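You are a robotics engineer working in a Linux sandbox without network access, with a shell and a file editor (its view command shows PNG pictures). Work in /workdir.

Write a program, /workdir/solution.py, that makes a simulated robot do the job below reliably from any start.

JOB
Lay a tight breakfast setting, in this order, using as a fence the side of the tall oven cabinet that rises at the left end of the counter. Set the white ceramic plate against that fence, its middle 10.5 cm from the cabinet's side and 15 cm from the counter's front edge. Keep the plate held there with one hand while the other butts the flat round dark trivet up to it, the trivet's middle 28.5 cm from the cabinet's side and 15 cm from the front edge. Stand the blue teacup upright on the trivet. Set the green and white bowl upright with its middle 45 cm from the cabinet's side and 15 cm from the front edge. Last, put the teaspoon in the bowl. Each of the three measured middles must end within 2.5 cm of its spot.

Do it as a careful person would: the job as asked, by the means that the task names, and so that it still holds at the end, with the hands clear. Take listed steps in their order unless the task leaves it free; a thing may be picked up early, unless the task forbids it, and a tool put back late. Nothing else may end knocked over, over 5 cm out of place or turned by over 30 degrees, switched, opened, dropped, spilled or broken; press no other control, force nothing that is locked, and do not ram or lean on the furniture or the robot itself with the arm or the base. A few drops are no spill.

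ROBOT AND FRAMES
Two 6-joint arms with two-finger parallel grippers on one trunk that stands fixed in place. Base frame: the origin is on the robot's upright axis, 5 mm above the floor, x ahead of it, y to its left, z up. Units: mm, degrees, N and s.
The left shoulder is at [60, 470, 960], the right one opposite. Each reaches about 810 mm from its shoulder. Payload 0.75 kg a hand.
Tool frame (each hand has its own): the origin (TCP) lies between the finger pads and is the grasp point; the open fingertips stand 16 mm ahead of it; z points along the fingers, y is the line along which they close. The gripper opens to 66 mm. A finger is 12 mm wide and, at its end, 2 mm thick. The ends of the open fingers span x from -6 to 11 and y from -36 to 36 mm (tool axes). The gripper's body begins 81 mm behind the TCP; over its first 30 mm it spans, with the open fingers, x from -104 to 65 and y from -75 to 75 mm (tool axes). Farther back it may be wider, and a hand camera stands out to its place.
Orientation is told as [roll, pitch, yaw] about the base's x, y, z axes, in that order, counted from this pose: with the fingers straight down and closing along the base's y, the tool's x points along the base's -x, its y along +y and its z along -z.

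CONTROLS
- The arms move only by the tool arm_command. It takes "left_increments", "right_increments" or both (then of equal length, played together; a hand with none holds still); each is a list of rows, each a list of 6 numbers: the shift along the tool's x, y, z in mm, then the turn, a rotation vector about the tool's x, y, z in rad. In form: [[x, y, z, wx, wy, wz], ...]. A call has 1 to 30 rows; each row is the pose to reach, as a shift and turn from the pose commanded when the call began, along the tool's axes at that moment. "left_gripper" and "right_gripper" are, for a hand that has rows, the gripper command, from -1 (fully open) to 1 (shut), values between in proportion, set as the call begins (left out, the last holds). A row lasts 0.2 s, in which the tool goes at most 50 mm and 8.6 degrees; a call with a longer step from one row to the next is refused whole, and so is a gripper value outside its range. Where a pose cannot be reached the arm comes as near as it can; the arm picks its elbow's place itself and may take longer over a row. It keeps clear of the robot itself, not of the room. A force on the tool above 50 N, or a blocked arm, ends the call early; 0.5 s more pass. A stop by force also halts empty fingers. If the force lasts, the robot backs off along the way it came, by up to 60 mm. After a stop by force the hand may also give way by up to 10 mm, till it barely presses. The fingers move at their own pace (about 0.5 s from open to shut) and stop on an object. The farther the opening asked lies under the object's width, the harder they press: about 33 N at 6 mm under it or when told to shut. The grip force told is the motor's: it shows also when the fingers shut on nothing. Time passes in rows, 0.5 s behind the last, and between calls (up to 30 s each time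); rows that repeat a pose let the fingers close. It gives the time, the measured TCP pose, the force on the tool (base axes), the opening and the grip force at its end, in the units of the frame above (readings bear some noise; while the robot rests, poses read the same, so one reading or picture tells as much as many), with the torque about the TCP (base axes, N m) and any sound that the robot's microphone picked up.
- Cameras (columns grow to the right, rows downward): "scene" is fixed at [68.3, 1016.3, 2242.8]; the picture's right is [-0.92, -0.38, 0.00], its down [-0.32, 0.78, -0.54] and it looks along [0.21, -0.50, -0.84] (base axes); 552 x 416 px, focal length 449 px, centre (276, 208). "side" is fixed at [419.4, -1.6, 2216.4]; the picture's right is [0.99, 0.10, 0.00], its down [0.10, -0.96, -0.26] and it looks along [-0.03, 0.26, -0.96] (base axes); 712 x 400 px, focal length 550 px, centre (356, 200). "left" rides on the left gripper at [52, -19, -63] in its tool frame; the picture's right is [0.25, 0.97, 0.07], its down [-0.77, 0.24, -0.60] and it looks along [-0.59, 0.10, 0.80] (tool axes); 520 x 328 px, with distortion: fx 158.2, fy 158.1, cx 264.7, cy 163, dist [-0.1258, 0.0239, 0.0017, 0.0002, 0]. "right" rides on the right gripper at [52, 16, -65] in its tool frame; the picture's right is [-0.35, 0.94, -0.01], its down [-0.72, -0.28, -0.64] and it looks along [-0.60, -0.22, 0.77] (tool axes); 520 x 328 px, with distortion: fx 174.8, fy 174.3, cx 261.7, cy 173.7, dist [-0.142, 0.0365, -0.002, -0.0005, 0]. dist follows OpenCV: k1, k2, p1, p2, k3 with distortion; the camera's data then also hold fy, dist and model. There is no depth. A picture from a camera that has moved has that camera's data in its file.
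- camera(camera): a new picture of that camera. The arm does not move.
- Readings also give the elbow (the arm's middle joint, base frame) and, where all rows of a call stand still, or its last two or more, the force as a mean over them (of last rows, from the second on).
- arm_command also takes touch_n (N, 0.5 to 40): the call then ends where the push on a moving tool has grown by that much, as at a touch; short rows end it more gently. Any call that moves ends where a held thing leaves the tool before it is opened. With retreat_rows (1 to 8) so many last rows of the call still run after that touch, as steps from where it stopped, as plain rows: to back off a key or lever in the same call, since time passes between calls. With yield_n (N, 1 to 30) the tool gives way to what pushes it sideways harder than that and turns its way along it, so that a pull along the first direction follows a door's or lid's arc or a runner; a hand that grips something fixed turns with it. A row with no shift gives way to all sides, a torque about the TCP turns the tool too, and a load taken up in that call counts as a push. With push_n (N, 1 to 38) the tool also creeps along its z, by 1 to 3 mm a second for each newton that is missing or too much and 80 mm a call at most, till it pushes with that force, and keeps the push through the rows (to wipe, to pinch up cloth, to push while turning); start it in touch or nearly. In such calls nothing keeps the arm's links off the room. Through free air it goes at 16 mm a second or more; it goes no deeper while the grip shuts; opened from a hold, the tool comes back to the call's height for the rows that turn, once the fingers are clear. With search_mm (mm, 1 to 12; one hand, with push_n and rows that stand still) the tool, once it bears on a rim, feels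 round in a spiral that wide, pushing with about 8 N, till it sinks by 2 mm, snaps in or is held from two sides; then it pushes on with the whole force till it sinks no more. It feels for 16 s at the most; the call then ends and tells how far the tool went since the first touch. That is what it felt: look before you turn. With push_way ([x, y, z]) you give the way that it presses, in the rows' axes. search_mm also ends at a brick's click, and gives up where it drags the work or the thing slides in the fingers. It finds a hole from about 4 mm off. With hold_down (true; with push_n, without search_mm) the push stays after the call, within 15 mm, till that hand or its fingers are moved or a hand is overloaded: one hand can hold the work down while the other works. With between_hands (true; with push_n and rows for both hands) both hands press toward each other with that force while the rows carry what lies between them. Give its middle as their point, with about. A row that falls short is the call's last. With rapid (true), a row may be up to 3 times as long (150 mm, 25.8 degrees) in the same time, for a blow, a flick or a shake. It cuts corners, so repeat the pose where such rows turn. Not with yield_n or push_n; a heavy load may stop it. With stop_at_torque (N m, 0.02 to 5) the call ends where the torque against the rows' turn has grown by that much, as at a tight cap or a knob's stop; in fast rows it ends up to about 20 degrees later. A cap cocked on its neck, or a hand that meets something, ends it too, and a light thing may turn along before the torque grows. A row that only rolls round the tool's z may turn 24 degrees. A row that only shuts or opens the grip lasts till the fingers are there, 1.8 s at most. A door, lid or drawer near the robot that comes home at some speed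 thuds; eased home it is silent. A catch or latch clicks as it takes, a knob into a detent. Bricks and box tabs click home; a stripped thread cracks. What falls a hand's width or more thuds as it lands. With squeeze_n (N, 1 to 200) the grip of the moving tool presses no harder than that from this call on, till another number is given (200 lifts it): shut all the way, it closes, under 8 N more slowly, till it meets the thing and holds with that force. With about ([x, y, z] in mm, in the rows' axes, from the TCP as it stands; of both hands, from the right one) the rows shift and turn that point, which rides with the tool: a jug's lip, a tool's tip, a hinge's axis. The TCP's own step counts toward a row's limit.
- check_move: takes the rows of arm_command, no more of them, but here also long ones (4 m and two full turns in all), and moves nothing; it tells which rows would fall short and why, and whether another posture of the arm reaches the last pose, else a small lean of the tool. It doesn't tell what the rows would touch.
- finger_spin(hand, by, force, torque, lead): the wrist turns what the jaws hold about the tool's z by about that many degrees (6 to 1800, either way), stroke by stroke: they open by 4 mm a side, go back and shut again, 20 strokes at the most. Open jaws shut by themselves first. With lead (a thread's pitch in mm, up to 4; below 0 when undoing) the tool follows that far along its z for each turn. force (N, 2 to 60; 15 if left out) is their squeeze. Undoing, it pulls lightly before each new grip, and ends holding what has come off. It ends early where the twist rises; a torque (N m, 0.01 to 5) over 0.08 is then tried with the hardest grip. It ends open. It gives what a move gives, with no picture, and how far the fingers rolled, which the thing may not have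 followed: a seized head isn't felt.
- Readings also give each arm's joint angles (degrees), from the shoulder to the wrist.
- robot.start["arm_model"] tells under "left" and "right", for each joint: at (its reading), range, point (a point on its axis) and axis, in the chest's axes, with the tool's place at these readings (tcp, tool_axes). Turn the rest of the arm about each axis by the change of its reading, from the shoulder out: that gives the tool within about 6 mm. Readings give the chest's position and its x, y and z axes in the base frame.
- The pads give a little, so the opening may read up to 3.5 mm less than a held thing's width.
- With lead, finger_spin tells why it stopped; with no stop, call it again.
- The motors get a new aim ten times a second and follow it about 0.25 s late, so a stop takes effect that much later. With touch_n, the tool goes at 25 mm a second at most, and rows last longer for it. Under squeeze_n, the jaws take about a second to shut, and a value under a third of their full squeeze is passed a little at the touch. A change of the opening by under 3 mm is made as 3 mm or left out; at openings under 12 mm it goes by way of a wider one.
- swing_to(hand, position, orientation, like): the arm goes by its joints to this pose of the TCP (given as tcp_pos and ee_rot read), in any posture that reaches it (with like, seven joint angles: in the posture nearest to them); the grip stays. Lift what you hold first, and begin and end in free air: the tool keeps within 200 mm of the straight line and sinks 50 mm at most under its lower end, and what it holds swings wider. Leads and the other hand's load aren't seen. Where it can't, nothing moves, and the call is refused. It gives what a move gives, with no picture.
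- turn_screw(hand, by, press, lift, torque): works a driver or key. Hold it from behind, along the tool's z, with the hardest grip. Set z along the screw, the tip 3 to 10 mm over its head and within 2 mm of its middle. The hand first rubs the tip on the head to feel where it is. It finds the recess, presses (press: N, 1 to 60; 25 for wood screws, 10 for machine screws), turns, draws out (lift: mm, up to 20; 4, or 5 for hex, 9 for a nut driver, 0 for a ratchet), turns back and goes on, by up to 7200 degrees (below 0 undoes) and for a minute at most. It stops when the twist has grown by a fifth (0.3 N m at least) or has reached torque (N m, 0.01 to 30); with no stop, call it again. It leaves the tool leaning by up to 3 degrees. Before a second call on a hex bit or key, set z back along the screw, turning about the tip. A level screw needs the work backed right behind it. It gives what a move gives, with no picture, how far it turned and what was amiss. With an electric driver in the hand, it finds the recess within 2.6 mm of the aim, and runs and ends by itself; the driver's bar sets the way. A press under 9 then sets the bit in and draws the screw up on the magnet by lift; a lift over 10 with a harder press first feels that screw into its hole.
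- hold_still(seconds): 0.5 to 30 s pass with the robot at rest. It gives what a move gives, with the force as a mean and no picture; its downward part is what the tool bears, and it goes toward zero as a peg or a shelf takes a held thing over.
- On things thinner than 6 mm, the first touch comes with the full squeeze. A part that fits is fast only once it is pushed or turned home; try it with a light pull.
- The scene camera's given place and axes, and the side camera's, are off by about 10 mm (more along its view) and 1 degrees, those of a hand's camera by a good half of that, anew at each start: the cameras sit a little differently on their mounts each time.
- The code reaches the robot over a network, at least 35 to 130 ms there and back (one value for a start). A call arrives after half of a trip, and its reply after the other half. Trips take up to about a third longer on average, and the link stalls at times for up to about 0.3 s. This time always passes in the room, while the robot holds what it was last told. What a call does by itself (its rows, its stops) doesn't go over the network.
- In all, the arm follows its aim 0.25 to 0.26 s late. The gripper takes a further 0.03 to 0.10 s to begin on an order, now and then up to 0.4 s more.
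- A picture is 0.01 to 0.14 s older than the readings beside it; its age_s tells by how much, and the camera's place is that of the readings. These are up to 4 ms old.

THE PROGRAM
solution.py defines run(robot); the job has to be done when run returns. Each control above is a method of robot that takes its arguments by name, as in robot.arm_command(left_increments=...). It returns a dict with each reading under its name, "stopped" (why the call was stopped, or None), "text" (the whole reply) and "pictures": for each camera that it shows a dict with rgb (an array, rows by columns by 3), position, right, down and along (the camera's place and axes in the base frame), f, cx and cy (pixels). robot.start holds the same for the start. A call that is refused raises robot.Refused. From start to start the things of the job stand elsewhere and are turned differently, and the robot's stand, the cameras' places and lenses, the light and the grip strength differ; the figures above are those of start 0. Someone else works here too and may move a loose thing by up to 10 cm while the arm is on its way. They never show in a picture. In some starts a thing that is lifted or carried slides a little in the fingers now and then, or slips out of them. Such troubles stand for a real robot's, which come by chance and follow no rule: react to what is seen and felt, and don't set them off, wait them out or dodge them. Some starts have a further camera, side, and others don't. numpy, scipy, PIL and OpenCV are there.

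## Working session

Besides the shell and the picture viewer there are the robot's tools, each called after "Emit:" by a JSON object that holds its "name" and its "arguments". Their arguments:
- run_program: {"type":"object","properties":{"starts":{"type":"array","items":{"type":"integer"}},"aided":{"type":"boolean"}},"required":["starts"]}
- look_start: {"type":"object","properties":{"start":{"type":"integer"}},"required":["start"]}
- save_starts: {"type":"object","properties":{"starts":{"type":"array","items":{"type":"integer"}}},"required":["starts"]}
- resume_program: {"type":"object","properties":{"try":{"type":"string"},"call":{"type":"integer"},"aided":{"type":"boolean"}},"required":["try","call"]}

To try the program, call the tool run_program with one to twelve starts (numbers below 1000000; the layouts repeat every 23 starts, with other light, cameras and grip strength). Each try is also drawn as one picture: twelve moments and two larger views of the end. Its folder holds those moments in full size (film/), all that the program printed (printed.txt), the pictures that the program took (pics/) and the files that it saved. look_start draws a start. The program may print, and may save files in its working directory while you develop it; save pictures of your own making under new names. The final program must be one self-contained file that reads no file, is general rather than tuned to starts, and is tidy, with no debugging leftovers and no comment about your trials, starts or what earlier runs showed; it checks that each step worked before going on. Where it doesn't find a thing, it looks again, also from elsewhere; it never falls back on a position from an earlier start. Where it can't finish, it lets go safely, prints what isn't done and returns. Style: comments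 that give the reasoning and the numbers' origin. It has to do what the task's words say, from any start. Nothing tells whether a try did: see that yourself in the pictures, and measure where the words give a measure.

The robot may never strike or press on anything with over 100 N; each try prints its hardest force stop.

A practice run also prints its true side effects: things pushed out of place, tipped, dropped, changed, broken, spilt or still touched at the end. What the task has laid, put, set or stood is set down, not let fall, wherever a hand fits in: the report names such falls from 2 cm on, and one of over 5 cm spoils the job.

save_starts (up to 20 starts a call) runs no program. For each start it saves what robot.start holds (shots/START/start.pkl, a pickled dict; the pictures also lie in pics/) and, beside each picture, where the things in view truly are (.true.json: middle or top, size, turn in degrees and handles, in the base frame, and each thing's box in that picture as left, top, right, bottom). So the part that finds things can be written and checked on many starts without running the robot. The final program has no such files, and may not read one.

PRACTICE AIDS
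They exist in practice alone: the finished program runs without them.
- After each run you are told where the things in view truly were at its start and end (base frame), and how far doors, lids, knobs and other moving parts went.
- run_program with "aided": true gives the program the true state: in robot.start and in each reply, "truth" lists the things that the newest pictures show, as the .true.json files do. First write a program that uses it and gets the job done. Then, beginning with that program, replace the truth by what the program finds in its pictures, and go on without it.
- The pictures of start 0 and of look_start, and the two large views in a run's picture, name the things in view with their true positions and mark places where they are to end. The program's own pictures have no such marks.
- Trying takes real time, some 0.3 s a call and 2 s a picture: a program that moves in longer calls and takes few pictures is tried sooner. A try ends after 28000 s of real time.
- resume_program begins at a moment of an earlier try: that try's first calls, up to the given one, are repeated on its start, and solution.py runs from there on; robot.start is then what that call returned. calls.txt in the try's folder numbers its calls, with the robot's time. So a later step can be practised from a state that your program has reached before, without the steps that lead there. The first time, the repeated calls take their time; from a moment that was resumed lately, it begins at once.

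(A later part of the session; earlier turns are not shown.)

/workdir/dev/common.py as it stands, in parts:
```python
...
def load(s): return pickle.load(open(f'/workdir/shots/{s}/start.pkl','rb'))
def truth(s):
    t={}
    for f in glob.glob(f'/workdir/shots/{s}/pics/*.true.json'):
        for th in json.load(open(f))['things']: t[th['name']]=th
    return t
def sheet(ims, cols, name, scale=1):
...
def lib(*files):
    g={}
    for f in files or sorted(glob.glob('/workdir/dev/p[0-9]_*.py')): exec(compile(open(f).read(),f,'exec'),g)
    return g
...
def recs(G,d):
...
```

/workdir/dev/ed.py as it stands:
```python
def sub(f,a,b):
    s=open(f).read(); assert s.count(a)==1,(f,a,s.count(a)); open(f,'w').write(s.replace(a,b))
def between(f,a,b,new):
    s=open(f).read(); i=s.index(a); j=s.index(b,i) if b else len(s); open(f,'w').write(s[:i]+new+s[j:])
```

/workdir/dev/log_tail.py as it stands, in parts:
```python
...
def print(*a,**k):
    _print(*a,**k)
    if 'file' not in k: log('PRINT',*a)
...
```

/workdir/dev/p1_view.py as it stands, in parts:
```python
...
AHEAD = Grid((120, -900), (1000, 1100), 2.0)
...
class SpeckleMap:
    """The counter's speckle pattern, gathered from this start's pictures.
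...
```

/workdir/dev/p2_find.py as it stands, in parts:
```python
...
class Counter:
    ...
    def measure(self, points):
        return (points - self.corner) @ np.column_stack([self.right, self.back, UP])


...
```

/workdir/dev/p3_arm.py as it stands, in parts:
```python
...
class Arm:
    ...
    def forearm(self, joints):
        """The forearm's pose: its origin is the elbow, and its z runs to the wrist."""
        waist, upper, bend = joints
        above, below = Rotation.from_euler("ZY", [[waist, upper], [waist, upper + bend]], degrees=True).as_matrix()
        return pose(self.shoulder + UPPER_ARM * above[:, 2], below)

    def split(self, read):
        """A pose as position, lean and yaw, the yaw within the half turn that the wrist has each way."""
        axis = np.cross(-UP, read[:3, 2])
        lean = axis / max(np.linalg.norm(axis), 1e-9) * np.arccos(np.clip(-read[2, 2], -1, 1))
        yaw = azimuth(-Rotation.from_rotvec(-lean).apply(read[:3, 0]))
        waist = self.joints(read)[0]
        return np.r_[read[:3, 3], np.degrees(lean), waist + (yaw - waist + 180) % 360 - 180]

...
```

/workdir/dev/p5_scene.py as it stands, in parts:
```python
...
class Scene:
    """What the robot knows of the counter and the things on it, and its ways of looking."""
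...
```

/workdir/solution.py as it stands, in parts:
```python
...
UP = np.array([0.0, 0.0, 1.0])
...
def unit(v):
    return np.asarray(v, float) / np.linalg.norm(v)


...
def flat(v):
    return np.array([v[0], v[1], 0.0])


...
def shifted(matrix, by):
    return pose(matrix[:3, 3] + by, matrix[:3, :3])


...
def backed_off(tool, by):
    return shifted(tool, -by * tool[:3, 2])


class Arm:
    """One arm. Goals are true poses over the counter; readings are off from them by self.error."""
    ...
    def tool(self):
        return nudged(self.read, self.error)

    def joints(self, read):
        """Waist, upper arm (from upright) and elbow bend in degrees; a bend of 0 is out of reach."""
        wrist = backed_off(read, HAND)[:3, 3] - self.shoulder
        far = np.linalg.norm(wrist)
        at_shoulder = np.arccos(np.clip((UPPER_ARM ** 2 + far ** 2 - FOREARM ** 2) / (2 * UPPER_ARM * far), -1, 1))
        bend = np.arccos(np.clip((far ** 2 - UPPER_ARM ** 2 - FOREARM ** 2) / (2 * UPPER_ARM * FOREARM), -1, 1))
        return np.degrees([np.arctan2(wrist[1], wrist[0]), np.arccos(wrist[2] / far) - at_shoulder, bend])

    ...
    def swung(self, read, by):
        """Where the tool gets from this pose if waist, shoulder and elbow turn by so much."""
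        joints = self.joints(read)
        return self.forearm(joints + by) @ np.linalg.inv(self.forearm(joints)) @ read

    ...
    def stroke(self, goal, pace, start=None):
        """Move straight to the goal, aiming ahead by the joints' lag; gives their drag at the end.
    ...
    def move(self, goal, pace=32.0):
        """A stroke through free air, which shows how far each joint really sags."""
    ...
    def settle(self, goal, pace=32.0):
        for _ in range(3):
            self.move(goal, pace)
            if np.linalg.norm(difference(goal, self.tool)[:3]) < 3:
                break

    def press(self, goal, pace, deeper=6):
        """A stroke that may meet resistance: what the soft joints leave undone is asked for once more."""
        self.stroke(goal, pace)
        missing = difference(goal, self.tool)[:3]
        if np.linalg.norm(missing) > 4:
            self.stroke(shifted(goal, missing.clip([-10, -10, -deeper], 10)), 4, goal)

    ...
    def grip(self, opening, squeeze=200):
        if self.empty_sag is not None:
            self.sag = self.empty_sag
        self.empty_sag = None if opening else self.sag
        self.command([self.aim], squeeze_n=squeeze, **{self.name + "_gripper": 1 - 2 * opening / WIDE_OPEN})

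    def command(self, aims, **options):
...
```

View /workdir/dev/o.png

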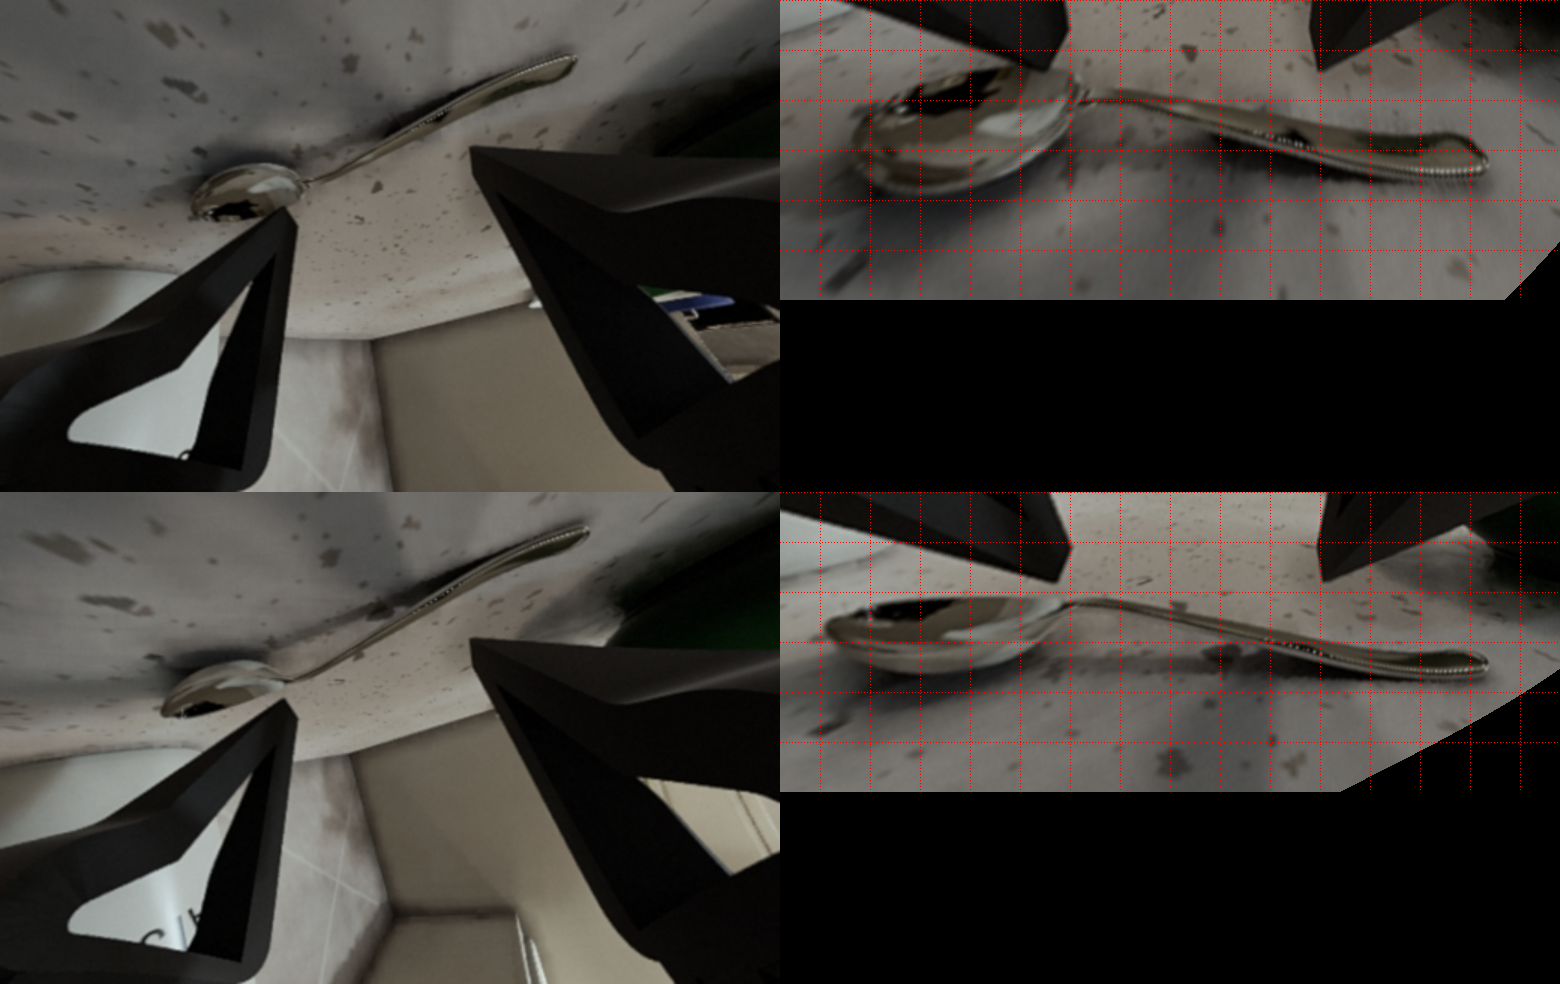

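```bash
cd /workdir/dev && cat > exp_tail.py <<'EOF'


np.set_printoptions(precision=1,suppress=True,linewidth=220)
def run(robot):
    a=Arm(robot,'right');a.error=np.array([-1.5,10.8,-6.4,-2.2,-1.8,.5]);a.sag=np.array([.2,.2,-.1]);T={};last={}
    take=Arm.take
    def tk(s,r): last.update(r);take(s,r)
    Arm.take=tk
    def cup():
        t=robot.camera(camera='scene')['truth']
        for x in (t['things'] if isinstance(t,dict) else t): T[x['name']]=x
        t=robot.camera(camera='right')['truth']
        for x in (t['things'] if isinstance(t,dict) else t): T[x['name']]=x
        return T['teacup']['foot_top_z'],T['teacup']['tilt']
    def show(tag): print(tag,'z',round(a.tool[2,3]-905),'J',a.joints(a.read),'lag',a.joints(a.aim)-a.joints(a.read),'F',np.array(last['right_force']).round(),round(np.linalg.norm(last['right_force'])),np.array(last['right_ft_torque']))
    hover=a.tool;start=shifted(backed_off(hover,-45),[-2,-2,0]);aim=shifted(a.read,15*UP)
    a.take(robot.swing_to(hand='right',position=list(aim[:3,3]),orientation=list(robot.start['right_ee_rot'])));a.aim=aim
    a.settle(hover);show('hover');a.press(start,9);show('down');a.grip(0,32);show('grip')
    def step(s,tag):
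        try: a.command([a.swung(a.aim,np.array(s)*k/3) for k in(1,2,3)])
        except Setback: tag+=' STOP';a.stops=0
        show(tag)
    for k in range(8):
        if a.tool[2,3]<905+110: step([0,-1,0],'sh')
    print(cup())
    for k in range(4): step([0,.7,0],'sh+')
    for k in range(3): step([0,0,-.5],'el-')
    for k in range(4): step([0,0,.7],'el+')
    for k in range(5): step([0,-.7,0],'sh')
    print(cup())
    a.stroke(shifted(start,5*UP),9);a.grip(32);a.move(hover)
EOF
cat p[0-9]_*.py exp_tail.py > ../solution.py
```

```text
(no output)
```

Emit:
{"name": "resume_program", "arguments": {"try": "018_start15", "call": 117, "aided": true}}

```text
start 15: the program ran to its end; ended at 241 s after 37 calls; force stops 1, the hardest at 50 N; side effects: none; picture: runs/020_start15/film.png
truly, at the start (base frame, mm): side plate middle [488.0, 36.0, 915.0], turned -86.0 degrees; back counter top [590.0, 3.0, 905.0], turned -86.0 degrees; round trivet middle [451.0, -154.0, 910.0], turned -86.0 degrees; teacup middle [665.0, -52.0, 936.0], turned 71.0 degrees; cereal bowl middle [441.0, -348.0, 939.0], turned 81.0 degrees; teaspoon middle [681.0, -201.0, 912.0], turned 140.0 degrees; oven temperature dial middle [300.0, 448.0, 933.0], turned to 0.0 degrees (shut 0.0, open 280.0); microwave timer dial middle [301.0, 512.0, 1306.0], turned to 0.0 degrees (shut 0.0, open 300.0); microwave door middle [303.0, 810.0, 1299.0], turned to 0.0 degrees (shut 0.0, open 95.0); oven light button middle [264.0, 1054.0, 919.0], slid to -0.0 (shut 0.0, open 2.0); lid middle [688.0, -368.0, 1016.0], turned -62.0 degrees
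truly, at the end (base frame, mm): side plate middle [465.0, 235.0, 915.0], turned -85.0 degrees; back counter top [590.0, 3.0, 905.0], turned -86.0 degrees; round trivet middle [484.0, 62.0, 910.0], turned -84.0 degrees; teacup middle [664.0, -51.0, 936.0], turned 82.0 degrees; cereal bowl middle [441.0, -348.0, 939.0], turned 81.0 degrees; teaspoon middle [681.0, -201.0, 912.0], turned 140.0 degrees; canister middle [803.0, -151.0, 1005.0], turned -130.0 degrees; lid middle [803.0, -151.0, 1112.0], turned -130.0 degrees; first back drawer middle [482.0, 83.0, 759.0], slid to 63.9 (shut 0.0, open 380.0); lid middle [688.0, -368.0, 1016.0], turned -62.0 degrees; honey jar middle [688.0, -368.0, 963.0], turned -62.0 degrees; oven temperature dial middle [300.0, 448.0, 933.0], turned to 0.0 degrees (shut 0.0, open 280.0); microwave timer dial middle [301.0, 512.0, 1306.0], turned to 0.0 degrees (shut 0.0, open 300.0); second back drawer middle [579.0, -368.0, 759.0], slid to 0.0 (shut 0.0, open 380.0)
truly, parts that move: oven temperature dial turns from 0 (shut) to 280 (open) degrees: 0 at the start, 0 to 0 on the way, 0 at the end; microwave timer dial turns from 0 (shut) to 300 (open) degrees: 0 at the start, 0 to 0 on the way, 0 at the end; microwave door turns from 0 (shut) to 95 (open) degrees: 0 at the start, 0 to 0 on the way, 0 at the end; oven light button slides from 0 (shut) to 2 (open) mm: -0 at the start, -0 to -0 on the way, -0 at the end; second back drawer slides from 0 (shut) to 380 (open) mm: 0 at the start, 0 to 0 on the way, 0 at the end; first back drawer slides from 0 (shut) to 380 (open) mm: 63.9 at the start, 63.9 to 63.9 on the way, 63.9 at the end
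hover z 80 J [31.9 49.9 50. ] lag [ 0.1 -1.9 -0.6] F [-3. -2. -4.] 6 [ 0.1 -0.1 -0.1]
down z 52 J [32.6 60.9 34.8] lag [-0.1 -0.7 -0.4] F [-25. -15.  -2.] 30 [ 0.3 -0.3 -0.2]
grip z 52 J [32.7 60.9 34.9] lag [-0.2 -0.6 -0.5] F [3. 2. 4.] 5 [-0.2  0.4  0.2]
sh z 52 J [32.6 60.9 34.9] lag [-0.1 -1.7 -0.5] F [10.  7.  1.] 12 [-0.2  0.1  0. ]
sh z 52 J [32.6 60.9 34.8] lag [-0.1 -2.7 -0.4] F [10.  7. -3.] 13 [-0.2  0.4  0.1]
sh z 52 J [32.6 60.8 35.1] lag [-0.1 -3.5 -0.7] F [31. 20. -4.] 37 [-0.2  0.3  0.2]
sh z 52 J [32.6 60.7 35.1] lag [-0.1 -4.4 -0.8] F [32. 19. -7.] 37 [-0.2  0.3  0.1]
sh z 53 J [32.6 60.6 35.2] lag [-0.1 -5.3 -0.9] F [38. 22. -9.] 45 [-0.2  0.5  0.2]
sh STOP z 53 J [32.6 60.5 35.4] lag [0. 0. 0.] F [3. 2. 0.] 4 [ 0.1  0.  -0. ]
sh z 53 J [32.6 60.6 35.3] lag [ 0.  -1.1  0.1] F [ 5.  4. -4.] 7 [ 0.1 -0.1 -0.1]
sh z 53 J [32.6 60.5 35.2] lag [ 0.  -2.   0.2] F [ -8.  -4. -10.] 14 [ 0.3 -0.2 -0.1]
([905.0, 969.0], 1)
sh+ z 53 J [32.6 60.4 35.6] lag [ 0.  -1.2 -0.3] F [-7. -3. -7.] 10 [ 0.2 -0.3 -0.1]
sh+ z 53 J [32.6 60.4 35.5] lag [ 0.  -0.5 -0.1] F [10.  5. -1.] 12 [-0.2  0.5  0.2]
sh+ z 53 J [32.6 60.3 35.8] lag [-0.   0.3 -0.4] F [2. 1. 5.] 5 [-0.3  0.4  0.1]
sh+ z 53 J [32.7 60.5 35.3] lag [-0.1  0.8  0. ] F [-25. -14.  -0.] 28 [ 0.1 -0.3 -0.1]
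el- z 53 J [32.6 60.6 35.1] lag [-0.   0.7 -0.2] F [-26. -16.   0.] 31 [ 0.2 -0.2 -0.2]
el- z 53 J [32.6 60.8 34.9] lag [-0.   0.5 -0.5] F [-28. -16.  -2.] 32 [ 0.2 -0.1 -0.2]
el- z 53 J [32.6 61.2 34.1] lag [-0.   0.1 -0.2] F [-27. -17.  -4.] 33 [ 0.4 -0.2 -0.1]
el+ z 53 J [32.6 61.2 34.2] lag [-0.   0.1  0.4] F [8. 6. 3.] 10 [ 0.   0.  -0.1]
el+ z 52 J [32.7 60.9 35. ] lag [-0.2  0.4  0.3] F [13. 10.  6.] 17 [-0.2 -0.2 -0.1]
el+ z 52 J [32.8 60.7 35.4] lag [-0.2  0.6  0.6] F [2. 2. 4.] 5 [-0.  -0.4 -0.1]
el+ z 52 J [32.7 60.5 35.7] lag [-0.1  0.8  1. ] F [3. 2. 6.] 7 [-0.1 -0.5 -0.1]
sh z 52 J [32.7 60.4 35.7] lag [-0.1  0.2  1. ] F [14. 10.  6.] 18 [-0.4 -0.2 -0.2]
sh z 52 J [32.7 60.3 35.7] lag [-0.1 -0.4  1. ] F [5. 4. 0.] 7 [ 0.  -0.3 -0.2]
sh z 52 J [32.7 60.1 36.1] lag [-0.1 -0.9  0.6] F [20. 13.  2.] 24 [-0.3  0.1  0.1]
sh z 52 J [32.7 60.  36.1] lag [-0.1 -1.5  0.6] F [24. 14.  0.] 28 [-0.3  0.2  0.1]
sh z 52 J [32.6 59.6 37. ] lag [-0.  -1.8 -0.3] F [18. 11. -5.] 22 [-0.2  0.1  0. ]
([905.0, 969.0], 1)
```

```bash
cd /workdir/runs && for s in 1 6 8 12 18; do echo == $s; awk '/find cup/{c=1} /find (bowl|spoon|plate)/{c=0} /grip . \(0/{if(c)p=1} p{print} /grip . \(32/{p=0}' 018_start$s/log.txt | grep -v locate| cut -c1-150 | sed 's/  */ /g'; done
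```

```text
== 1
 #143 grip r (0,) {'squeeze': 32} 4.6 [542. 328. 57.]
 #144 mv r [541. 328. 72.] miss [-0.2 0.5 -6.9 -0.2 0.8 0.1] J [ 31 50 0 46 -24 26 46] o 4.6 sag [ 0. 0.3 -0.2]
 #145 mv r [541. 328. 80.] miss [-0.3 0.5 -1.9 -0. 0.4 0.1] J [ 31 49 0 46 -23 26 46] o 4.6 sag [ 0. -0.1 0. ]
 #146 mv r [540. 328. 94.] miss [-0.9 0.4 -3.2 0.2 0.7 0.1] J [ 31 48 0 45 -22 27 45] o 4.6 sag [ 0. -0.2 0.2]
 #147 mv r [542. 323. 70.] miss [-3. -0.6 -1.3 0.1 0.5 0.2] J [ 31 48 0 49 -22 26 45] o 4.6 sag [ 0. -0.3 0.1]
 #148 mv r [545. 324. 102.] miss [0.5 0.6 1. 0. 0.5 0. ] J [ 32 45 0 50 -28 23 50] o 4.6 sag [ 0. 0.1 -0.7]
 #149 mv r [320. 156. 102.] miss [-0.9 -0.1 1.3 -0. -0. -0.2] J [ 56 47 0 50 -53 24 79] o 4.3 sag [ 0.1 -0.1 0. ]
 find trivet NO 0.30 r72.0 [283. 169. 0.] TRUE [278. 148.] z[-2. 10.] tilt 0 yaw -83.0 HELD TRUE [272. 142.] z[ 32. 143.] tilt 22 yaw 106.0
 #154 mv r [313. 162. 66.] miss [-0. -0.3 0.9 -0.1 0.1 -0. ] J [ 55 56 0 34 -35 36 58] o 4.3 sag [-0. 0. -0.]
 #155 grip r (32,) {} 32.4 [313. 162. 67.]
== 6
 #133 grip l (0,) {'squeeze': 32} 5.4 [526. 276. 63.]
 #134 mv l [526. 276. 78.] miss [ 0.6 -0.4 -8.1 0.5 0.9 0.1] J [ 41 52 0 39 32 42 -42] o 5.4 sag [-0. 0.4 -0.4]
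 #135 mv l [527. 276. 85.] miss [-0.4 -0.4 -4. 0.6 0.6 0. ] J [ 41 52 0 37 32 43 -41] o 5.4 sag [-0. -0.2 0.1]
 #136 mv l [527. 276. 96.] miss [-0.1 1.1 -3.7 0.3 0.4 0.3] J [ 41 50 0 38 32 42 -40] o 5.4 sag [-0. -0.6 0.7]
 #137 mv l [524. 273. 72.] miss [-1.4 0.8 3.8 0.1 0.2 0. ] J [ 41 50 0 40 31 43 -40] o 5.4 sag [-0. -0.6 0.3]
 #138 mv l [523. 271. 91.] miss [-0.3 0.1 -5. 0.6 0.6 0.1] J [ 41 50 0 39 31 44 -40] o 5.4 sag [-0. -0.3 0.3]
 #139 mv l [523. 271. 101.] miss [-0.6 0.7 -1.4 0.2 0.4 0.1] J [ 41 49 0 39 31 44 -39] o 5.4 sag [-0. -0.6 0.5]
 #140 mv l [520. 267. 80.] miss [-1.5 1.8 -2.9 0.5 0.6 0.3] J [ 41 49 0 42 30 44 -38] o 5.4 sag [-0. -0.6 0.4]
 #141 mv l [518. 265. 92.] miss [ 0. 0.2 -2.5 0.4 0.4 0. ] J [ 41 48 0 41 30 45 -38] o 5.4 sag [-0. -0.4 -0. ]
 #142 mv l [518. 265. 104.] miss [-0.6 0.7 0.8 0.3 0.5 0.2] J [ 41 47 0 40 29 45 -37] o 5.4 sag [-0. -0.6 0.3]
 #143 mv l [515. 262. 86.] miss [-1.9 0.6 0.7 0.3 0.3 -0.1] J [ 41 47 0 42 29 46 -37] o 5.4 sag [-0. -0.7 0.6]
 #144 mv l [515. 259. 101.] miss [-0.3 0.8 -3.1 0.5 0.6 0.3] J [ 41 46 0 42 29 46 -36] o 5.4 sag [ 0. -0.5 0.5]
 #145 mv l [512. 256. 79.] miss [-2.9 1.6 -1.2 0.5 0.5 -0.1] J [ 41 46 0 44 29 47 -36] o 5.4 sag [ 0. -0.6 0.6]
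 #146 mv l [510. 253. 92.] miss [-0.4 0.6 -2.3 0.4 0.4 0.2] J [ 41 45 0 44 28 47 -36] o 5.4 sag [ 0. -0.3 0.1]
 #147 mv l [510. 252. 104.] miss [-0.2 0.8 -3.1 0.5 0.6 0.1] J [ 41 45 0 44 28 48 -35] o 5.4 sag [ 0. -0.4 0.2]
 #148 mv l [506. 248. 82.] miss [-2.7 1.5 -4. 0.5 0.8 0.2] J [ 41 45 0 46 28 48 -35] o 5.4 sag [ 0. -0.6 0.4]
 #149 mv l [505. 246. 92.] miss [ 0.3 0.3 0.6 0.3 0.1 -0. ] J [ 41 44 0 45 28 49 -34] o 5.4 sag [ 0. -0.4 -0.2]
 #150 mv l [502. 242. 74.] miss [-0.5 0.5 3.1 -0. 0.2 0.2] J [ 41 44 0 47 28 49 -34] o 5.4 sag [ 0. -0.6 0.2]
 #151 mv l [520. 269. 101.] miss [-1.8 2.1 -1.2 0.7 0.9 -0.2] J [ 41 44 0 50 39 34 -50] o 5.4 sag [ 0. -0.4 0.3]
 #152 mv l [520. 269. 101.] miss [-2.1 0.4 -1.7 0.3 0.6 -0.1] J [ 41 44 0 50 40 34 -50] o 5.4 sag [-0.1 -0.3 0.3]
 #153 mv l [296. 116. 101.] miss [-0.1 1.7 -3. -0.2 0.4 0.3] J [ 24 -1 0 117 66 38 -89] o 5.4 sag [-0.1 -0.2 0.1]
 #154 mv l [296. 116. 101.] miss [-1.9 -1.4 -0.9 -0. 0.5 -0.3] J [ 24 -1 0 117 65 38 -88] o 5.4 sag [-0.2 -0.3 -0.2]
 find trivet NO 0.09 r72.0 [297. 178. 0.] TRUE [268. 152.] z[-2. 10.] tilt 0 yaw -93.0 HELD TRUE [285. 151.] z[ 33. 103.] tilt 3 yaw 3.0
 #158 mv l [296. 116. 65.] miss [-0.3 -0.7 7.8 -0.8 -0.6 -0.5] J [ 24 2 0 120 74 36 -99] o 5.4 sag [-0.1 -0.3 -0.2]
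 #159 mv l [296. 116. 59.] miss [ 0.2 -1.9 13.2 -1.3 -1.3 -0.6] J [ 23 2 0 120 76 36 -102] o 5.4 sag [-0.1 -0.3 -0.2]
 #160 grip l (32,) {} 32.3 [297. 116. 66.]
== 8
 #139 grip r (0,) {'squeeze': 32} 6.8 [476. 279. 59.]
 #140 mv r [475. 279. 73.] miss [-0.3 2.3 -9.6 0. 1.3 0. ] J [ 27 48 0 45 29 39 -40] o 6.8 sag [0.2 0.2 0. ]
 #141 mv r [473. 279. 79.] miss [-1.4 0.1 -8.5 -0.4 1.4 -0.1] J [ 27 47 0 45 29 40 -40] o 6.5 sag [ 0.1 -0.5 0.5]
 #142 mv r [473. 278. 85.] miss [-1.3 -0.1 -0.6 0.2 0.5 -0.1] J [ 27 46 0 45 29 40 -39] o 6.5 sag [ 0.1 -0.9 0.6]
 #143 mv r [474. 276. 99.] miss [-0.9 0.6 -1.9 0.1 0.8 -0.1] J [ 27 45 0 44 29 41 -38] o 6.5 sag [ 0.1 -0.8 0.4]
 #144 mv r [475. 272. 78.] miss [-3.1 1. 2.7 0.4 0.5 0.3] J [ 27 45 0 47 30 41 -38] o 6.5 sag [ 0.1 -0.9 0.6]
 #145 mv r [475. 268. 95.] miss [-0. -0.4 -6.5 -0.1 1.1 -0.3] J [ 27 45 0 46 29 42 -38] o 6.5 sag [ 0. -0.6 0.4]
 #146 mv r [478. 265. 69.] miss [-3. -0.3 2.5 0.3 0.5 -0. ] J [ 27 44 0 49 30 42 -37] o 6.5 sag [ 0.1 -0.9 0.5]
 #147 mv r [479. 278. 83.] miss [-2.9 0.1 -6.1 0.1 1.4 0.2] J [ 27 44 0 50 31 37 -43] o 6.5 sag [ 0.1 -0.5 0.1]
 #148 mv r [479. 278. 83.] miss [-1.1 0.8 -0.4 0.5 0.7 -0.1] J [ 27 44 0 50 31 36 -43] o 6.5 sag [ 0.1 -0.6 -0.2]
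 #149 mv r [397. 122. 83.] miss [-1.6 -1.1 -0.6 -0. 0.5 0. ] J [ 45 31 0 72 8 25 -13] o 6.5 sag [ 0.1 -0.6 -0.2]
 #150 mv r [397. 122. 56.] miss [-3.8 1.6 3.9 0.5 0.3 0.2] J [ 45 32 0 75 10 20 -15] o 6.5 sag [ 0.1 -0.5 -0.4]
 #151 mv r [398. 126. 52.] miss [-1.2 1.5 7.4 0.6 0. 0.1] J [ 44 32 0 74 10 20 -16] o 6.5 sag [ 0.1 -0.5 -0.4]
 #152 grip r (32,) {} 31.6 [398. 125. 59.]
 #184 grip l (0,) {'squeeze': 32} 4.3 [380. 179. 57.]
 #185 mv l [379. 176. 100.] miss [ 0. 3.9 -14.3 1.9 1.2 -0.2] J [41 40 0 51 5 43 -3] o 4.3 sag [ 0.1 -0.5 0.6]
 #186 mv l [379. 176. 100.] miss [-1.8 1. -3.9 1.1 0.3 -0.5] J [41 39 0 50 5 43 -3] o 4.3 sag [ 0. -1. 0.4]
 #187 mv l [379. 176. 100.] miss [ 0.4 2.9 -2.7 1. -0. -0.3] J [41 39 0 50 5 43 -3] o 4.3 sag [ 0.1 -1. 0.3]
 #188 mv l [249. 173. 100.] miss [-1. 0.9 -1.8 1.1 -0.1 -0. ] J [ 28 26 0 71 17 41 -22] o 4.3 sag [ 0. -1. 0.2]
 find trivet OK 0.77 r75.0 [274. 152. 0.] TRUE [272. 154.] z[-1. 11.] tilt 0 yaw -95.0 HELD TRUE [282. 155.] z[ 42. 105.] tilt 1 yaw -146.0
 #193 mv l [249. 173. 64.] miss [-0. 3. 2.4 0.6 -0.1 -0.4] J [ 28 27 0 76 21 36 -26] o 4.3 sag [ 0.2 -1. 0.1]
 #194 grip l (32,) {} 32.5 [245. 173. 66.]
== 12
 #148 grip r (0,) {'squeeze': 32} 4.5 [375. 292. 57.]
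 #149 mv r [376. 293. 100.] miss [-0.7 -0.4 -7. -0.4 0.9 0.1] J [ 30 37 0 50 7 62 -25] o 4.5 sag [ 0.1 -0.4 0.7]
 #150 mv r [376. 293. 100.] miss [-1.6 -0.2 -4.2 -0.5 0.9 0. ] J [ 30 37 0 49 6 62 -24] o 4.5 sag [ 0.1 -0.8 0.7]
 #151 mv r [376. 293. 100.] miss [-2.9 -1.6 -3.3 -0.3 0.7 -0.2] J [ 30 36 0 50 7 61 -24] o 4.5 sag [ 0. -1. 0.9]
 #152 mv r [248. 121. 100.] miss [-1.5 -0.8 1.5 0.2 -0. -0. ] J [54 31 0 57 -8 61 3] o 4.5 sag [ 0. -0.8 0.3]
 find trivet OK 0.52 r75.0 [269. 152. 0.] TRUE [269. 150.] z[-1. 11.] tilt 0 yaw 83.0 HELD TRUE [269. 155.] z[ 43. 107.] tilt 1 yaw 37.0
 #157 mv r [248. 121. 64.] miss [ 0.6 -0.6 3. -0.2 -0.1 0. ] J [54 32 0 62 -8 55 3] o 4.5 sag [-0. -0.5 -0.1]
 #158 grip r (32,) {} 32.5 [249. 122. 63.]
== 18
 #118 grip r (0,) {'squeeze': 32} 7.6 [467. 250. 59.]
 #119 mv r [468. 251. 102.] miss [ 0.3 -0.4 -4.4 0.1 0.6 0.1] J [ 27 38 0 62 53 41 -73] o 7.3 sag [ 0.1 -0. 0. ]
 #120 mv r [468. 251. 102.] miss [-1.7 2.1 -1.6 0. 0.7 0.2] J [ 28 38 0 62 53 41 -72] o 7.1 sag [ 0.2 -0.3 0. ]
 #121 mv r [468. 251. 102.] miss [-0.8 -0.9 -0. -0. 0.3 0.1] J [ 27 37 0 62 53 41 -72] o 7.1 sag [ 0.1 -0.4 0.2]
 #122 mv r [267. 118. 102.] miss [-2.2 0.4 -0.1 -0.5 0.2 0.2] J [ 53 46 0 50 30 22 -40] o 7.0 sag [ 0.1 -0.3 0.1]
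 find trivet NO 0.17 r72.0 [188. 100. 0.] TRUE [267. 152.] z[-1. 11.] tilt 0 yaw -92.0 HELD TRUE [272. 151.] z[ 29. 109.] tilt 8 yaw -89.0
 #126 mv r [262. 121. 66.] miss [-0.9 -0.2 5.4 0.3 -0.4 0.2] J [ 52 51 0 43 25 27 -35] o 7.0 sag [ 0. -0.3 0.1]
 #127 mv r [261. 122. 60.] miss [-1.5 0.5 10.2 0.2 -0.7 0.1] J [ 52 52 0 43 24 28 -35] o 6.9 sag [ 0. -0.3 0.1]
 #128 grip r (32,) {} 31.8 [260. 120. 67.]
```

```bash
cd /workdir/dev && cat > t41.py <<'EOF'
from common import *
np.set_printoptions(precision=2)
print(load(15)['arm_model']['right'])
for s in(15,3,4):
    D=pickle.load(open(f'../runs/017_start{s}/D.pkl','rb'))
    for arm in('right','left'):
        X=[x for x in D if x['arm']==arm]
        d=np.array([x['after']-np.array(x['J'])[[0,1,3]] for x in X]);print(s,arm,d.mean(0),d.std(0))
        # joint torques from the force readings
        G=lib('p0_head.py','p3_arm.py');A=G['Arm'].__new__(G['Arm']);A.shoulder=np.array([60,470. if arm=='left' else -470,960])
        T=[];L=[]
        for x in X:
            J=x['after'];e=A.forearm(J);ax=e[:3,1];p=x['R'][:3,3];F=np.array(x['force'])
            T.append([np.cross(p-o,F)@ax/1000 for o in(A.shoulder,e[:3,3])]);L.append(np.r_[(x['aim']-J)[1:],1,J[1]-50])
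        T=np.array(T);L=np.array(L)
        for k in(0,1):
            c=np.linalg.lstsq(L,T[:,k],rcond=None)[0];print('   tau',k,c,'res',(T[:,k]-L@c).std().round(2),'range',np.percentile(T[:,k],[0,10,90,100]))
EOF
python3 t41.py
```

```text
{'at': [49.54, 7.0, 0.0, 62.06, 0.08, 111.58, 49.56], 'range': [[-175.0, 175.0], [-104.0, 70.0], [0.0, 0.0], [2.0, 178.0], [-175.0, 175.0], [-105.0, 126.0], [-175.0, 175.0]], 'point': [[60.0, -470.0, -48.0], [60.0, -470.0, 0.0], [60.0, -470.0, 0.0], [122.1, -397.2, 290.5], [243.3, -255.1, 362.0], [303.9, -184.0, 397.8], [303.0, -184.8, 293.0]], 'axis': [[0.0, 0.0, 1.0], [-0.7609, 0.6489, 0.0], [0.0, 0.0, 0.0], [-0.7609, 0.6489, 0.0], [0.606, 0.7106, 0.3575], [-0.7612, 0.6485, 0.0012], [-0.0081, -0.0076, -0.9999]], 'slides': [False, False, False, False, False, False, False], 'tcp': [302.3, -185.5, 198.0], 'tool_axes': [[-1.0, 0.0007, 0.0073], [0.0006, 1.0, -0.0076], [-0.0073, -0.0076, -0.9999]]}
15 right [ -0.    11.21 -11.2 ] [0.04 0.05 0.09]
   tau 0 [-1.16 -3.66  1.48  0.06] res 1.63 range [-3.55 -2.5   3.8   5.41]
   tau 1 [ 1.34 -5.46  4.94  0.18] res 2.69 range [-7.49 -5.35  6.15  7.53]
15 left [-102.16   11.19  -11.15] [9.82 0.07 0.13]
   tau 0 [-0.08 -2.81  1.    0.06] res 1.93 range [-4.46 -2.52  3.85  4.69]
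   tau 1 [ 2.72 -3.47  5.17  0.1 ] res 2.89 range [-7.43 -6.48  6.99  7.71]
3 right [  0.01  11.2  -11.18] [0.04 0.05 0.07]
   tau 0 [-1.   -3.72  1.05  0.04] res 1.63 range [-4.22 -2.03  4.07  5.47]
   tau 1 [ 1.5  -6.42  3.77  0.11] res 2.61 range [-7.86 -6.17  6.64  8.65]
3 left [-108.13   11.19  -11.15] [11.51  0.06  0.09]
   tau 0 [-0.46 -3.18 -0.79  0.05] res 1.68 range [-3.77 -2.38  4.14  5.09]
   tau 1 [ 2.34 -4.03  2.81  0.09] res 2.85 range [-7.46 -6.39  7.41  7.99]
4 right [  0.    11.2  -11.18] [0.04 0.06 0.1 ]
   tau 0 [-0.52 -3.77  0.76  0.02] res 1.51 range [-3.1  -2.06  3.8   5.67]
   tau 1 [ 2.15 -5.72  3.28  0.09] res 2.42 range [-7.46 -6.61  6.39  7.46]
4 left [-96.71  11.19 -11.16] [10.29  0.06  0.1 ]
   tau 0 [ 0.07 -2.6   2.28  0.1 ] res 1.8 range [-3.69 -2.46  4.15  5.18]
   tau 1 [ 2.86 -4.2   4.27  0.18] res 2.74 range [-8.   -6.84  7.58  8.27]
```

```bash
cd /workdir/dev && python3 - <<'EOF'
from ed import *
between('exp_tail.py',"    a.settle(hover);show",None,'''    def step(s,tag):
        try: a.command([a.swung(a.aim,np.array(s)*k/3) for k in(1,2,3)])
        except Setback: tag+=' STOP';a.stops=0
        show(tag)
    start=shifted(start,6*UP)
    a.settle(hover);show('hover');a.press(start,9);show('down')
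    for k in range(3): step([0,-1,0],'sh')
    a.press(start,9);show('down');a.grip(0,32);show('grip')
    for k in range(8):
        if a.tool[2,3]<905+110: step([0,-1,-.4],'sh');print('     ',cup())
    for k in range(4): step([0,.7,0],'sh+')
    for k in range(4): step([0,0,.7],'el+')
    for k in range(5): step([0,-.7,-.2],'sh')
    print(cup())
    a.stroke(shifted(start,5*UP),9);a.grip(32);a.move(hover)
''')
EOF
cat p[0-9]_*.py exp_tail.py > ../solution.py
```

```text
(no output)
```

Emit:
{"name": "resume_program", "arguments": {"try": "018_start15", "call": 117, "aided": true}}

```text
start 15: the program ran to its end; ended at 247 s after 54 calls; force stops 1, the hardest at 50 N; side effects: none; picture: runs/021_start15/film.png
truly, at the start (base frame, mm): side plate middle [488.0, 36.0, 915.0], turned -86.0 degrees; back counter top [590.0, 3.0, 905.0], turned -86.0 degrees; round trivet middle [451.0, -154.0, 910.0], turned -86.0 degrees; teacup middle [665.0, -52.0, 936.0], turned 71.0 degrees; cereal bowl middle [441.0, -348.0, 939.0], turned 81.0 degrees; teaspoon middle [681.0, -201.0, 912.0], turned 140.0 degrees; oven temperature dial middle [300.0, 448.0, 933.0], turned to 0.0 degrees (shut 0.0, open 280.0); microwave timer dial middle [301.0, 512.0, 1306.0], turned to 0.0 degrees (shut 0.0, open 300.0); microwave door middle [303.0, 810.0, 1299.0], turned to 0.0 degrees (shut 0.0, open 95.0); oven light button middle [264.0, 1054.0, 919.0], slid to -0.0 (shut 0.0, open 2.0); lid middle [688.0, -368.0, 1016.0], turned -62.0 degrees
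truly, at the end (base frame, mm): side plate middle [465.0, 235.0, 915.0], turned -85.0 degrees; back counter top [590.0, 3.0, 905.0], turned -86.0 degrees; round trivet middle [484.0, 62.0, 910.0], turned -84.0 degrees; teacup middle [669.0, -46.0, 936.0], turned 82.0 degrees; cereal bowl middle [441.0, -348.0, 939.0], turned 81.0 degrees; teaspoon middle [681.0, -201.0, 912.0], turned 140.0 degrees; canister middle [803.0, -151.0, 1005.0], turned -130.0 degrees; lid middle [803.0, -151.0, 1112.0], turned -130.0 degrees; first back drawer middle [482.0, 83.0, 759.0], slid to 63.9 (shut 0.0, open 380.0); lid middle [688.0, -368.0, 1016.0], turned -62.0 degrees; honey jar middle [688.0, -368.0, 963.0], turned -62.0 degrees; oven temperature dial middle [300.0, 448.0, 933.0], turned to 0.0 degrees (shut 0.0, open 280.0); microwave timer dial middle [301.0, 512.0, 1306.0], turned to 0.0 degrees (shut 0.0, open 300.0); second back drawer middle [579.0, -368.0, 759.0], slid to 0.0 (shut 0.0, open 380.0)
truly, parts that move: oven temperature dial turns from 0 (shut) to 280 (open) degrees: 0 at the start, 0 to 0 on the way, 0 at the end; microwave timer dial turns from 0 (shut) to 300 (open) degrees: 0 at the start, 0 to 0 on the way, 0 at the end; microwave door turns from 0 (shut) to 95 (open) degrees: 0 at the start, 0 to 0 on the way, 0 at the end; oven light button slides from 0 (shut) to 2 (open) mm: -0 at the start, -0 to -0 on the way, -0 at the end; first back drawer slides from 0 (shut) to 380 (open) mm: 63.9 at the start, 63.9 to 63.9 on the way, 63.9 at the end; second back drawer slides from 0 (shut) to 380 (open) mm: 0 at the start, 0 to 0 on the way, 0 at the end
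-1.5] F [-21. -12.  -4.] 25 [ 0.1 -0.3 -0.2]
sh z 61 J [32.7 60.4 33.9] lag [-0.1 -1.6 -0.7] F [13.  7.  2.] 15 [-0.2  0.3  0.2]
sh z 61 J [32.7 60.4 34. ] lag [-0.1 -2.6 -0.8] F [-6. -1. -8.] 10 [ 0.1 -0.4 -0.2]
sh z 69 J [32.6 59.9 33.9] lag [-0.  -3.1 -0.6] F [13. 10. -5.] 17 [-0.  -0.1 -0. ]
down z 57 J [32.8 60.5 34.6] lag [-0.2 -0.3 -1.1] F [-13.  -7.   1.] 15 [-0.2  0.1  0.1]
grip z 57 J [32.8 60.6 34.6] lag [-0.2 -0.3 -1. ] F [-19. -11.   1.] 22 [-0.1  0.3  0.2]
sh z 59 J [32.7 60.7 34. ] lag [-0.1 -1.4 -0.9] F [-21. -11.  -4.] 24 [ 0.  -0.1 -0.1]
      ([904.0, 971.0], 2)
sh z 66 J [32.6 60.7 33. ] lag [-0.  -2.4 -0.3] F [17.  9. -0.] 19 [-0.1  0.5  0.2]
      ([910.0, 979.0], 3)
sh z 65 J [32.6 60.7 33.3] lag [-0.  -3.4 -0.9] F [ -9.  -4. -10.] 14 [ 0.2 -0.3 -0.2]
      ([908.0, 978.0], 3)
sh z 66 J [32.6 60.7 33.2] lag [ 0.  -4.4 -1.3] F [31. 20. -7.] 38 [-0.2  0.5  0.2]
      ([910.0, 979.0], 3)
sh z 70 J [32.6 60.6 32.8] lag [ 0.  -5.3 -1.3] F [ 24.  14. -14.] 31 [ 0.1 -0.1 -0.1]
      ([913.0, 983.0], 4)
sh z 76 J [32.6 60.6 31.7] lag [ 0.  -6.3 -0.6] F [ 23.  16. -16.] 32 [ 0.1 -0.  -0.1]
      ([920.0, 990.0], 4)
sh STOP z 75 J [32.6 60.7 31.7] lag [0. 0. 0.] F [-17. -10.  -5.] 20 [ 0.3 -0.2 -0.2]
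      ([918.0, 989.0], 4)
sh z 75 J [32.6 60.6 32. ] lag [ 0.  -1.  -0.7] F [17. 10. -0.] 20 [-0.2  0.4  0.1]
      ([918.0, 989.0], 4)
sh+ z 76 J [32.6 60.6 31.9] lag [ 0.  -0.2 -0.6] F [-24. -13.  -9.] 29 [ 0.4 -0.2 -0.2]
sh+ z 76 J [32.6 60.6 31.9] lag [ 0.   0.4 -0.6] F [-15.  -9.  -3.] 18 [ 0.1 -0.2 -0.1]
sh+ z 68 J [32.6 61.2 32. ] lag [ 0.   0.6 -0.8] F [6. 4. 3.] 8 [-0.2  0.5  0.2]
sh+ z 60 J [32.6 61.9 31.8] lag [ 0.   0.5 -0.5] F [-26. -16.  -4.] 31 [ 0.2 -0.1 -0.1]
el+ z 60 J [32.7 61.9 31.7] lag [-0.1  0.5  0.3] F [-13.  -8.  -1.] 15 [ 0.1 -0.2 -0.1]
el+ z 58 J [32.8 61.8 32.3] lag [-0.1  0.6  0.4] F [-11.  -6.   1.] 12 [-0.1 -0.4 -0.1]
el+ z 58 J [32.9 61.8 32.3] lag [-0.2  0.6  1.1] F [10.  7.  7.] 14 [-0.3 -0.5 -0.2]
el+ z 57 J [32.9 61.4 33.2] lag [-0.2  1.   0.9] F [20. 12. 10.] 25 [-0.2 -0.2  0. ]
sh z 57 J [32.9 61.3 33.3] lag [-0.2  0.5  0.6] F [23. 14.  9.] 28 [-0.6  0.2  0.2]
sh z 57 J [32.8 61.1 33.6] lag [-0.2 -0.1  0.1] F [24. 16.  6.] 29 [-0.5  0.2  0.1]
sh z 58 J [32.8 61.  33.8] lag [-0.2 -0.6 -0.3] F [26. 16.  1.] 31 [-0.2  0.1  0.1]
sh z 58 J [32.8 60.9 33.9] lag [-0.2 -1.2 -0.6] F [ 7.  4. -5.] 10 [-0.   0.1  0.1]
sh z 58 J [32.7 60.9 33.6] lag [-0.1 -2.  -0.5] F [10.  6. -6.] 13 [-0.1 -0.  -0.1]
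([904.0, 970.0], 2)
```

```bash
cd /workdir/dev && python3 - <<'EOF'
from ed import *
between('exp_tail.py',"    a.settle(hover);show",None,'''    a.settle(hover);a.press(start,9);a.grip(0,32);show('grip')
    inward=unit(flat(a.shoulder-start[:3,3]))
    for d in(20,40,70):
        g=shifted(start,d*inward)
        try:
            a.stroke(shifted(g,-2*UP),9);show(f'slid {d}');print('    ',cup())
            a.stroke(shifted(g,35*UP),12);show('up');print('    ',cup())
            a.stroke(shifted(g,50*UP),12);show('up')
            a.stroke(shifted(g,20*UP),12);show('down')
        except Setback: show('STOP');a.stops=0
        a.stroke(g,9)
    a.grip(32);a.move(backed_off(g,60))
''')
EOF
cat p[0-9]_*.py exp_tail.py > ../solution.py
```

```text
(no output)
```

Emit:
{"name": "resume_program", "arguments": {"try": "018_start15", "call": 117, "aided": true}}

```text
start 15: the program ran to its end; ended at 238 s after 36 calls; force stops 0; side effects: the hand isn't clear of teacup; picture: runs/022_start15/film.png
truly, at the start (base frame, mm): side plate middle [488.0, 36.0, 915.0], turned -86.0 degrees; back counter top [590.0, 3.0, 905.0], turned -86.0 degrees; round trivet middle [451.0, -154.0, 910.0], turned -86.0 degrees; teacup middle [665.0, -52.0, 936.0], turned 71.0 degrees; cereal bowl middle [441.0, -348.0, 939.0], turned 81.0 degrees; teaspoon middle [681.0, -201.0, 912.0], turned 140.0 degrees; oven temperature dial middle [300.0, 448.0, 933.0], turned to 0.0 degrees (shut 0.0, open 280.0); microwave timer dial middle [301.0, 512.0, 1306.0], turned to 0.0 degrees (shut 0.0, open 300.0); microwave door middle [303.0, 810.0, 1299.0], turned to 0.0 degrees (shut 0.0, open 95.0); oven light button middle [264.0, 1054.0, 919.0], slid to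 -0.0 (shut 0.0, open 2.0); lid middle [688.0, -368.0, 1016.0], turned -62.0 degrees
truly, at the end (base frame, mm): side plate middle [465.0, 235.0, 915.0], turned -85.0 degrees; back counter top [590.0, 3.0, 905.0], turned -86.0 degrees; round trivet middle [484.0, 62.0, 910.0], turned -84.0 degrees; teacup middle [598.0, -93.0, 936.0], turned 94.0 degrees; cereal bowl middle [441.0, -348.0, 939.0], turned 81.0 degrees; teaspoon middle [681.0, -201.0, 912.0], turned 140.0 degrees; canister middle [803.0, -151.0, 1005.0], turned -130.0 degrees; lid middle [803.0, -151.0, 1112.0], turned -130.0 degrees; lid middle [688.0, -368.0, 1016.0], turned -62.0 degrees; honey jar middle [688.0, -368.0, 963.0], turned -62.0 degrees; first back drawer middle [482.0, 83.0, 759.0], slid to 63.9 (shut 0.0, open 380.0); oven temperature dial middle [300.0, 448.0, 933.0], turned to 0.0 degrees (shut 0.0, open 280.0); microwave timer dial middle [301.0, 512.0, 1306.0], turned to 0.0 degrees (shut 0.0, open 300.0); second back drawer middle [579.0, -368.0, 759.0], slid to 0.0 (shut 0.0, open 380.0)
truly, parts that move: oven temperature dial turns from 0 (shut) to 280 (open) degrees: 0 at the start, 0 to 0 on the way, 0 at the end; microwave timer dial turns from 0 (shut) to 300 (open) degrees: 0 at the start, 0 to 0 on the way, 0 at the end; microwave door turns from 0 (shut) to 95 (open) degrees: 0 at the start, 0 to 0 on the way, 0 at the end; oven light button slides from 0 (shut) to 2 (open) mm: -0 at the start, -0 to -0 on the way, -0 at the end; first back drawer slides from 0 (shut) to 380 (open) mm: 63.9 at the start, 63.9 to 63.9 on the way, 63.9 at the end; second back drawer slides from 0 (shut) to 380 (open) mm: 0 at the start, 0 to 0 on the way, 0 at the end
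grip z 62 J [32.7 60.3 34.1] lag [-0.1 -0.4 -1.1] F [-0. -1.  4.] 4 [-0.3  0.2  0.1]
slid 20 z 61 J [32.7 53.9 46.6] lag [-0.1 -2.2  0.1] F [22. 13.  3.] 26 [-0.4  0.2  0.2]
     ([905.0, 968.0], 0)
up z 79 J [32.6 54.  42.2] lag [-0.  -3.6 -1. ] F [ -5.  -3. -12.] 13 [ 0.4 -0.2 -0.1]
     ([916.0, 987.0], 4)
up z 88 J [32.6 54.  40.2] lag [-0.  -3.8 -1.5] F [ -0.  -0. -13.] 13 [ 0.3 -0.2 -0.1]
down z 69 J [32.6 53.7 44.6] lag [-0.  -2.9 -0.5] F [18. 11. -3.] 22 [-0.1  0.4  0.1]
slid 40 z 62 J [32.7 49.3 54.8] lag [-0.2 -2.1  0.5] F [21. 13.  2.] 24 [-0.4  0.2  0.3]
     ([904.0, 970.0], 2)
up z 73 J [32.5 49.1 51.9] lag [-0.1 -3.7 -1.5] F [  1.   1. -14.] 14 [ 0.3 -0.2 -0.2]
     ([909.0, 981.0], 4)
up z 87 J [32.5 48.9 49.5] lag [-0.1 -3.9 -1.2] F [  1.   0. -14.] 14 [ 0.3 -0.2 -0.2]
down z 70 J [32.5 48.6 53.6] lag [-0.1 -2.6 -0.6] F [18. 11. -1.] 22 [-0.2  0.5  0.2]
slid 70 z 63 J [32.4 42.8 66.3] lag [-0.2 -1.7 -0.1] F [17. 10.  2.] 20 [-0.3  0.2  0.3]
     ([903.0, 973.0], 3)
up z 75 J [32.2 42.6 63. ] lag [-0.  -3.6 -1.3] F [ -0.   1. -14.] 14 [ 0.3 -0.2 -0.2]
     ([911.0, 984.0], 5)
up z 88 J [32.2 42.3 60.8] lag [-0.  -4.  -0.9] F [  1.   2. -14.] 14 [ 0.3 -0.1 -0.2]
down z 74 J [32.3 42.2 64.3] lag [-0.1 -2.4 -0.2] F [13.  8. -1.] 16 [-0.2  0.5  0.3]
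```

```bash
cd /workdir/dev && cat > t42.py <<'EOF'
from common import *
import sys
G=lib();globals().update(G)
ims=[]
for d in sorted(glob.glob(f'../runs/{sys.argv[1]}_*')):
    R=recs(G,d.split('/')[-1]);r=R[-1];b=cv2.imread(d+'/bare.png',0)[::-1,::-1]
    s=int(d.split('start')[1]);t=truth(s) if s<40 else r['truth']
    S=Scene.__new__(Scene);S.map=SpeckleMap(0);S.map.bare=b>100;S.vacated=(b%200)>0;S.counter=r['counter']
    room=S.room();im=np.dstack([b,b,b]).copy();im[room<0]=(90,0,0)
    for n in('honey jar','canister','snack jar','tissue box'):
        if n in t:
            c=(np.array(t[n]['centre'][:2])-AHEAD.low)/2;cv2.circle(im,(int(c[1]),int(c[0])),int(t[n]['size'][0]/4),(0,255,0),1)
            print(s,n,t[n]['size'],r['counter'].measure(np.array(t[n]['centre'])).round())
    ims.append(im[60:400,80:680][::-1,::-1])
sheet(ims,3,'o.png',.85)
EOF
python3 t42.py 018
```

```text
12 honey jar [84.0, 84.0, 121.0] [681. 372.  61.]
12 tissue box [129.0, 116.0, 152.0] [902.  97.  76.]
18 honey jar [89.0, 89.0, 130.0] [721. 302.  69.]
18 tissue box [131.0, 121.0, 152.0] [947. 135.  80.]
6 honey jar [83.0, 83.0, 121.0] [743. 317.  63.]
6 tissue box [132.0, 122.0, 160.0] [922.  88.  83.]
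8 tissue box [133.0, 118.0, 155.0] [893. 158.  58.]
```

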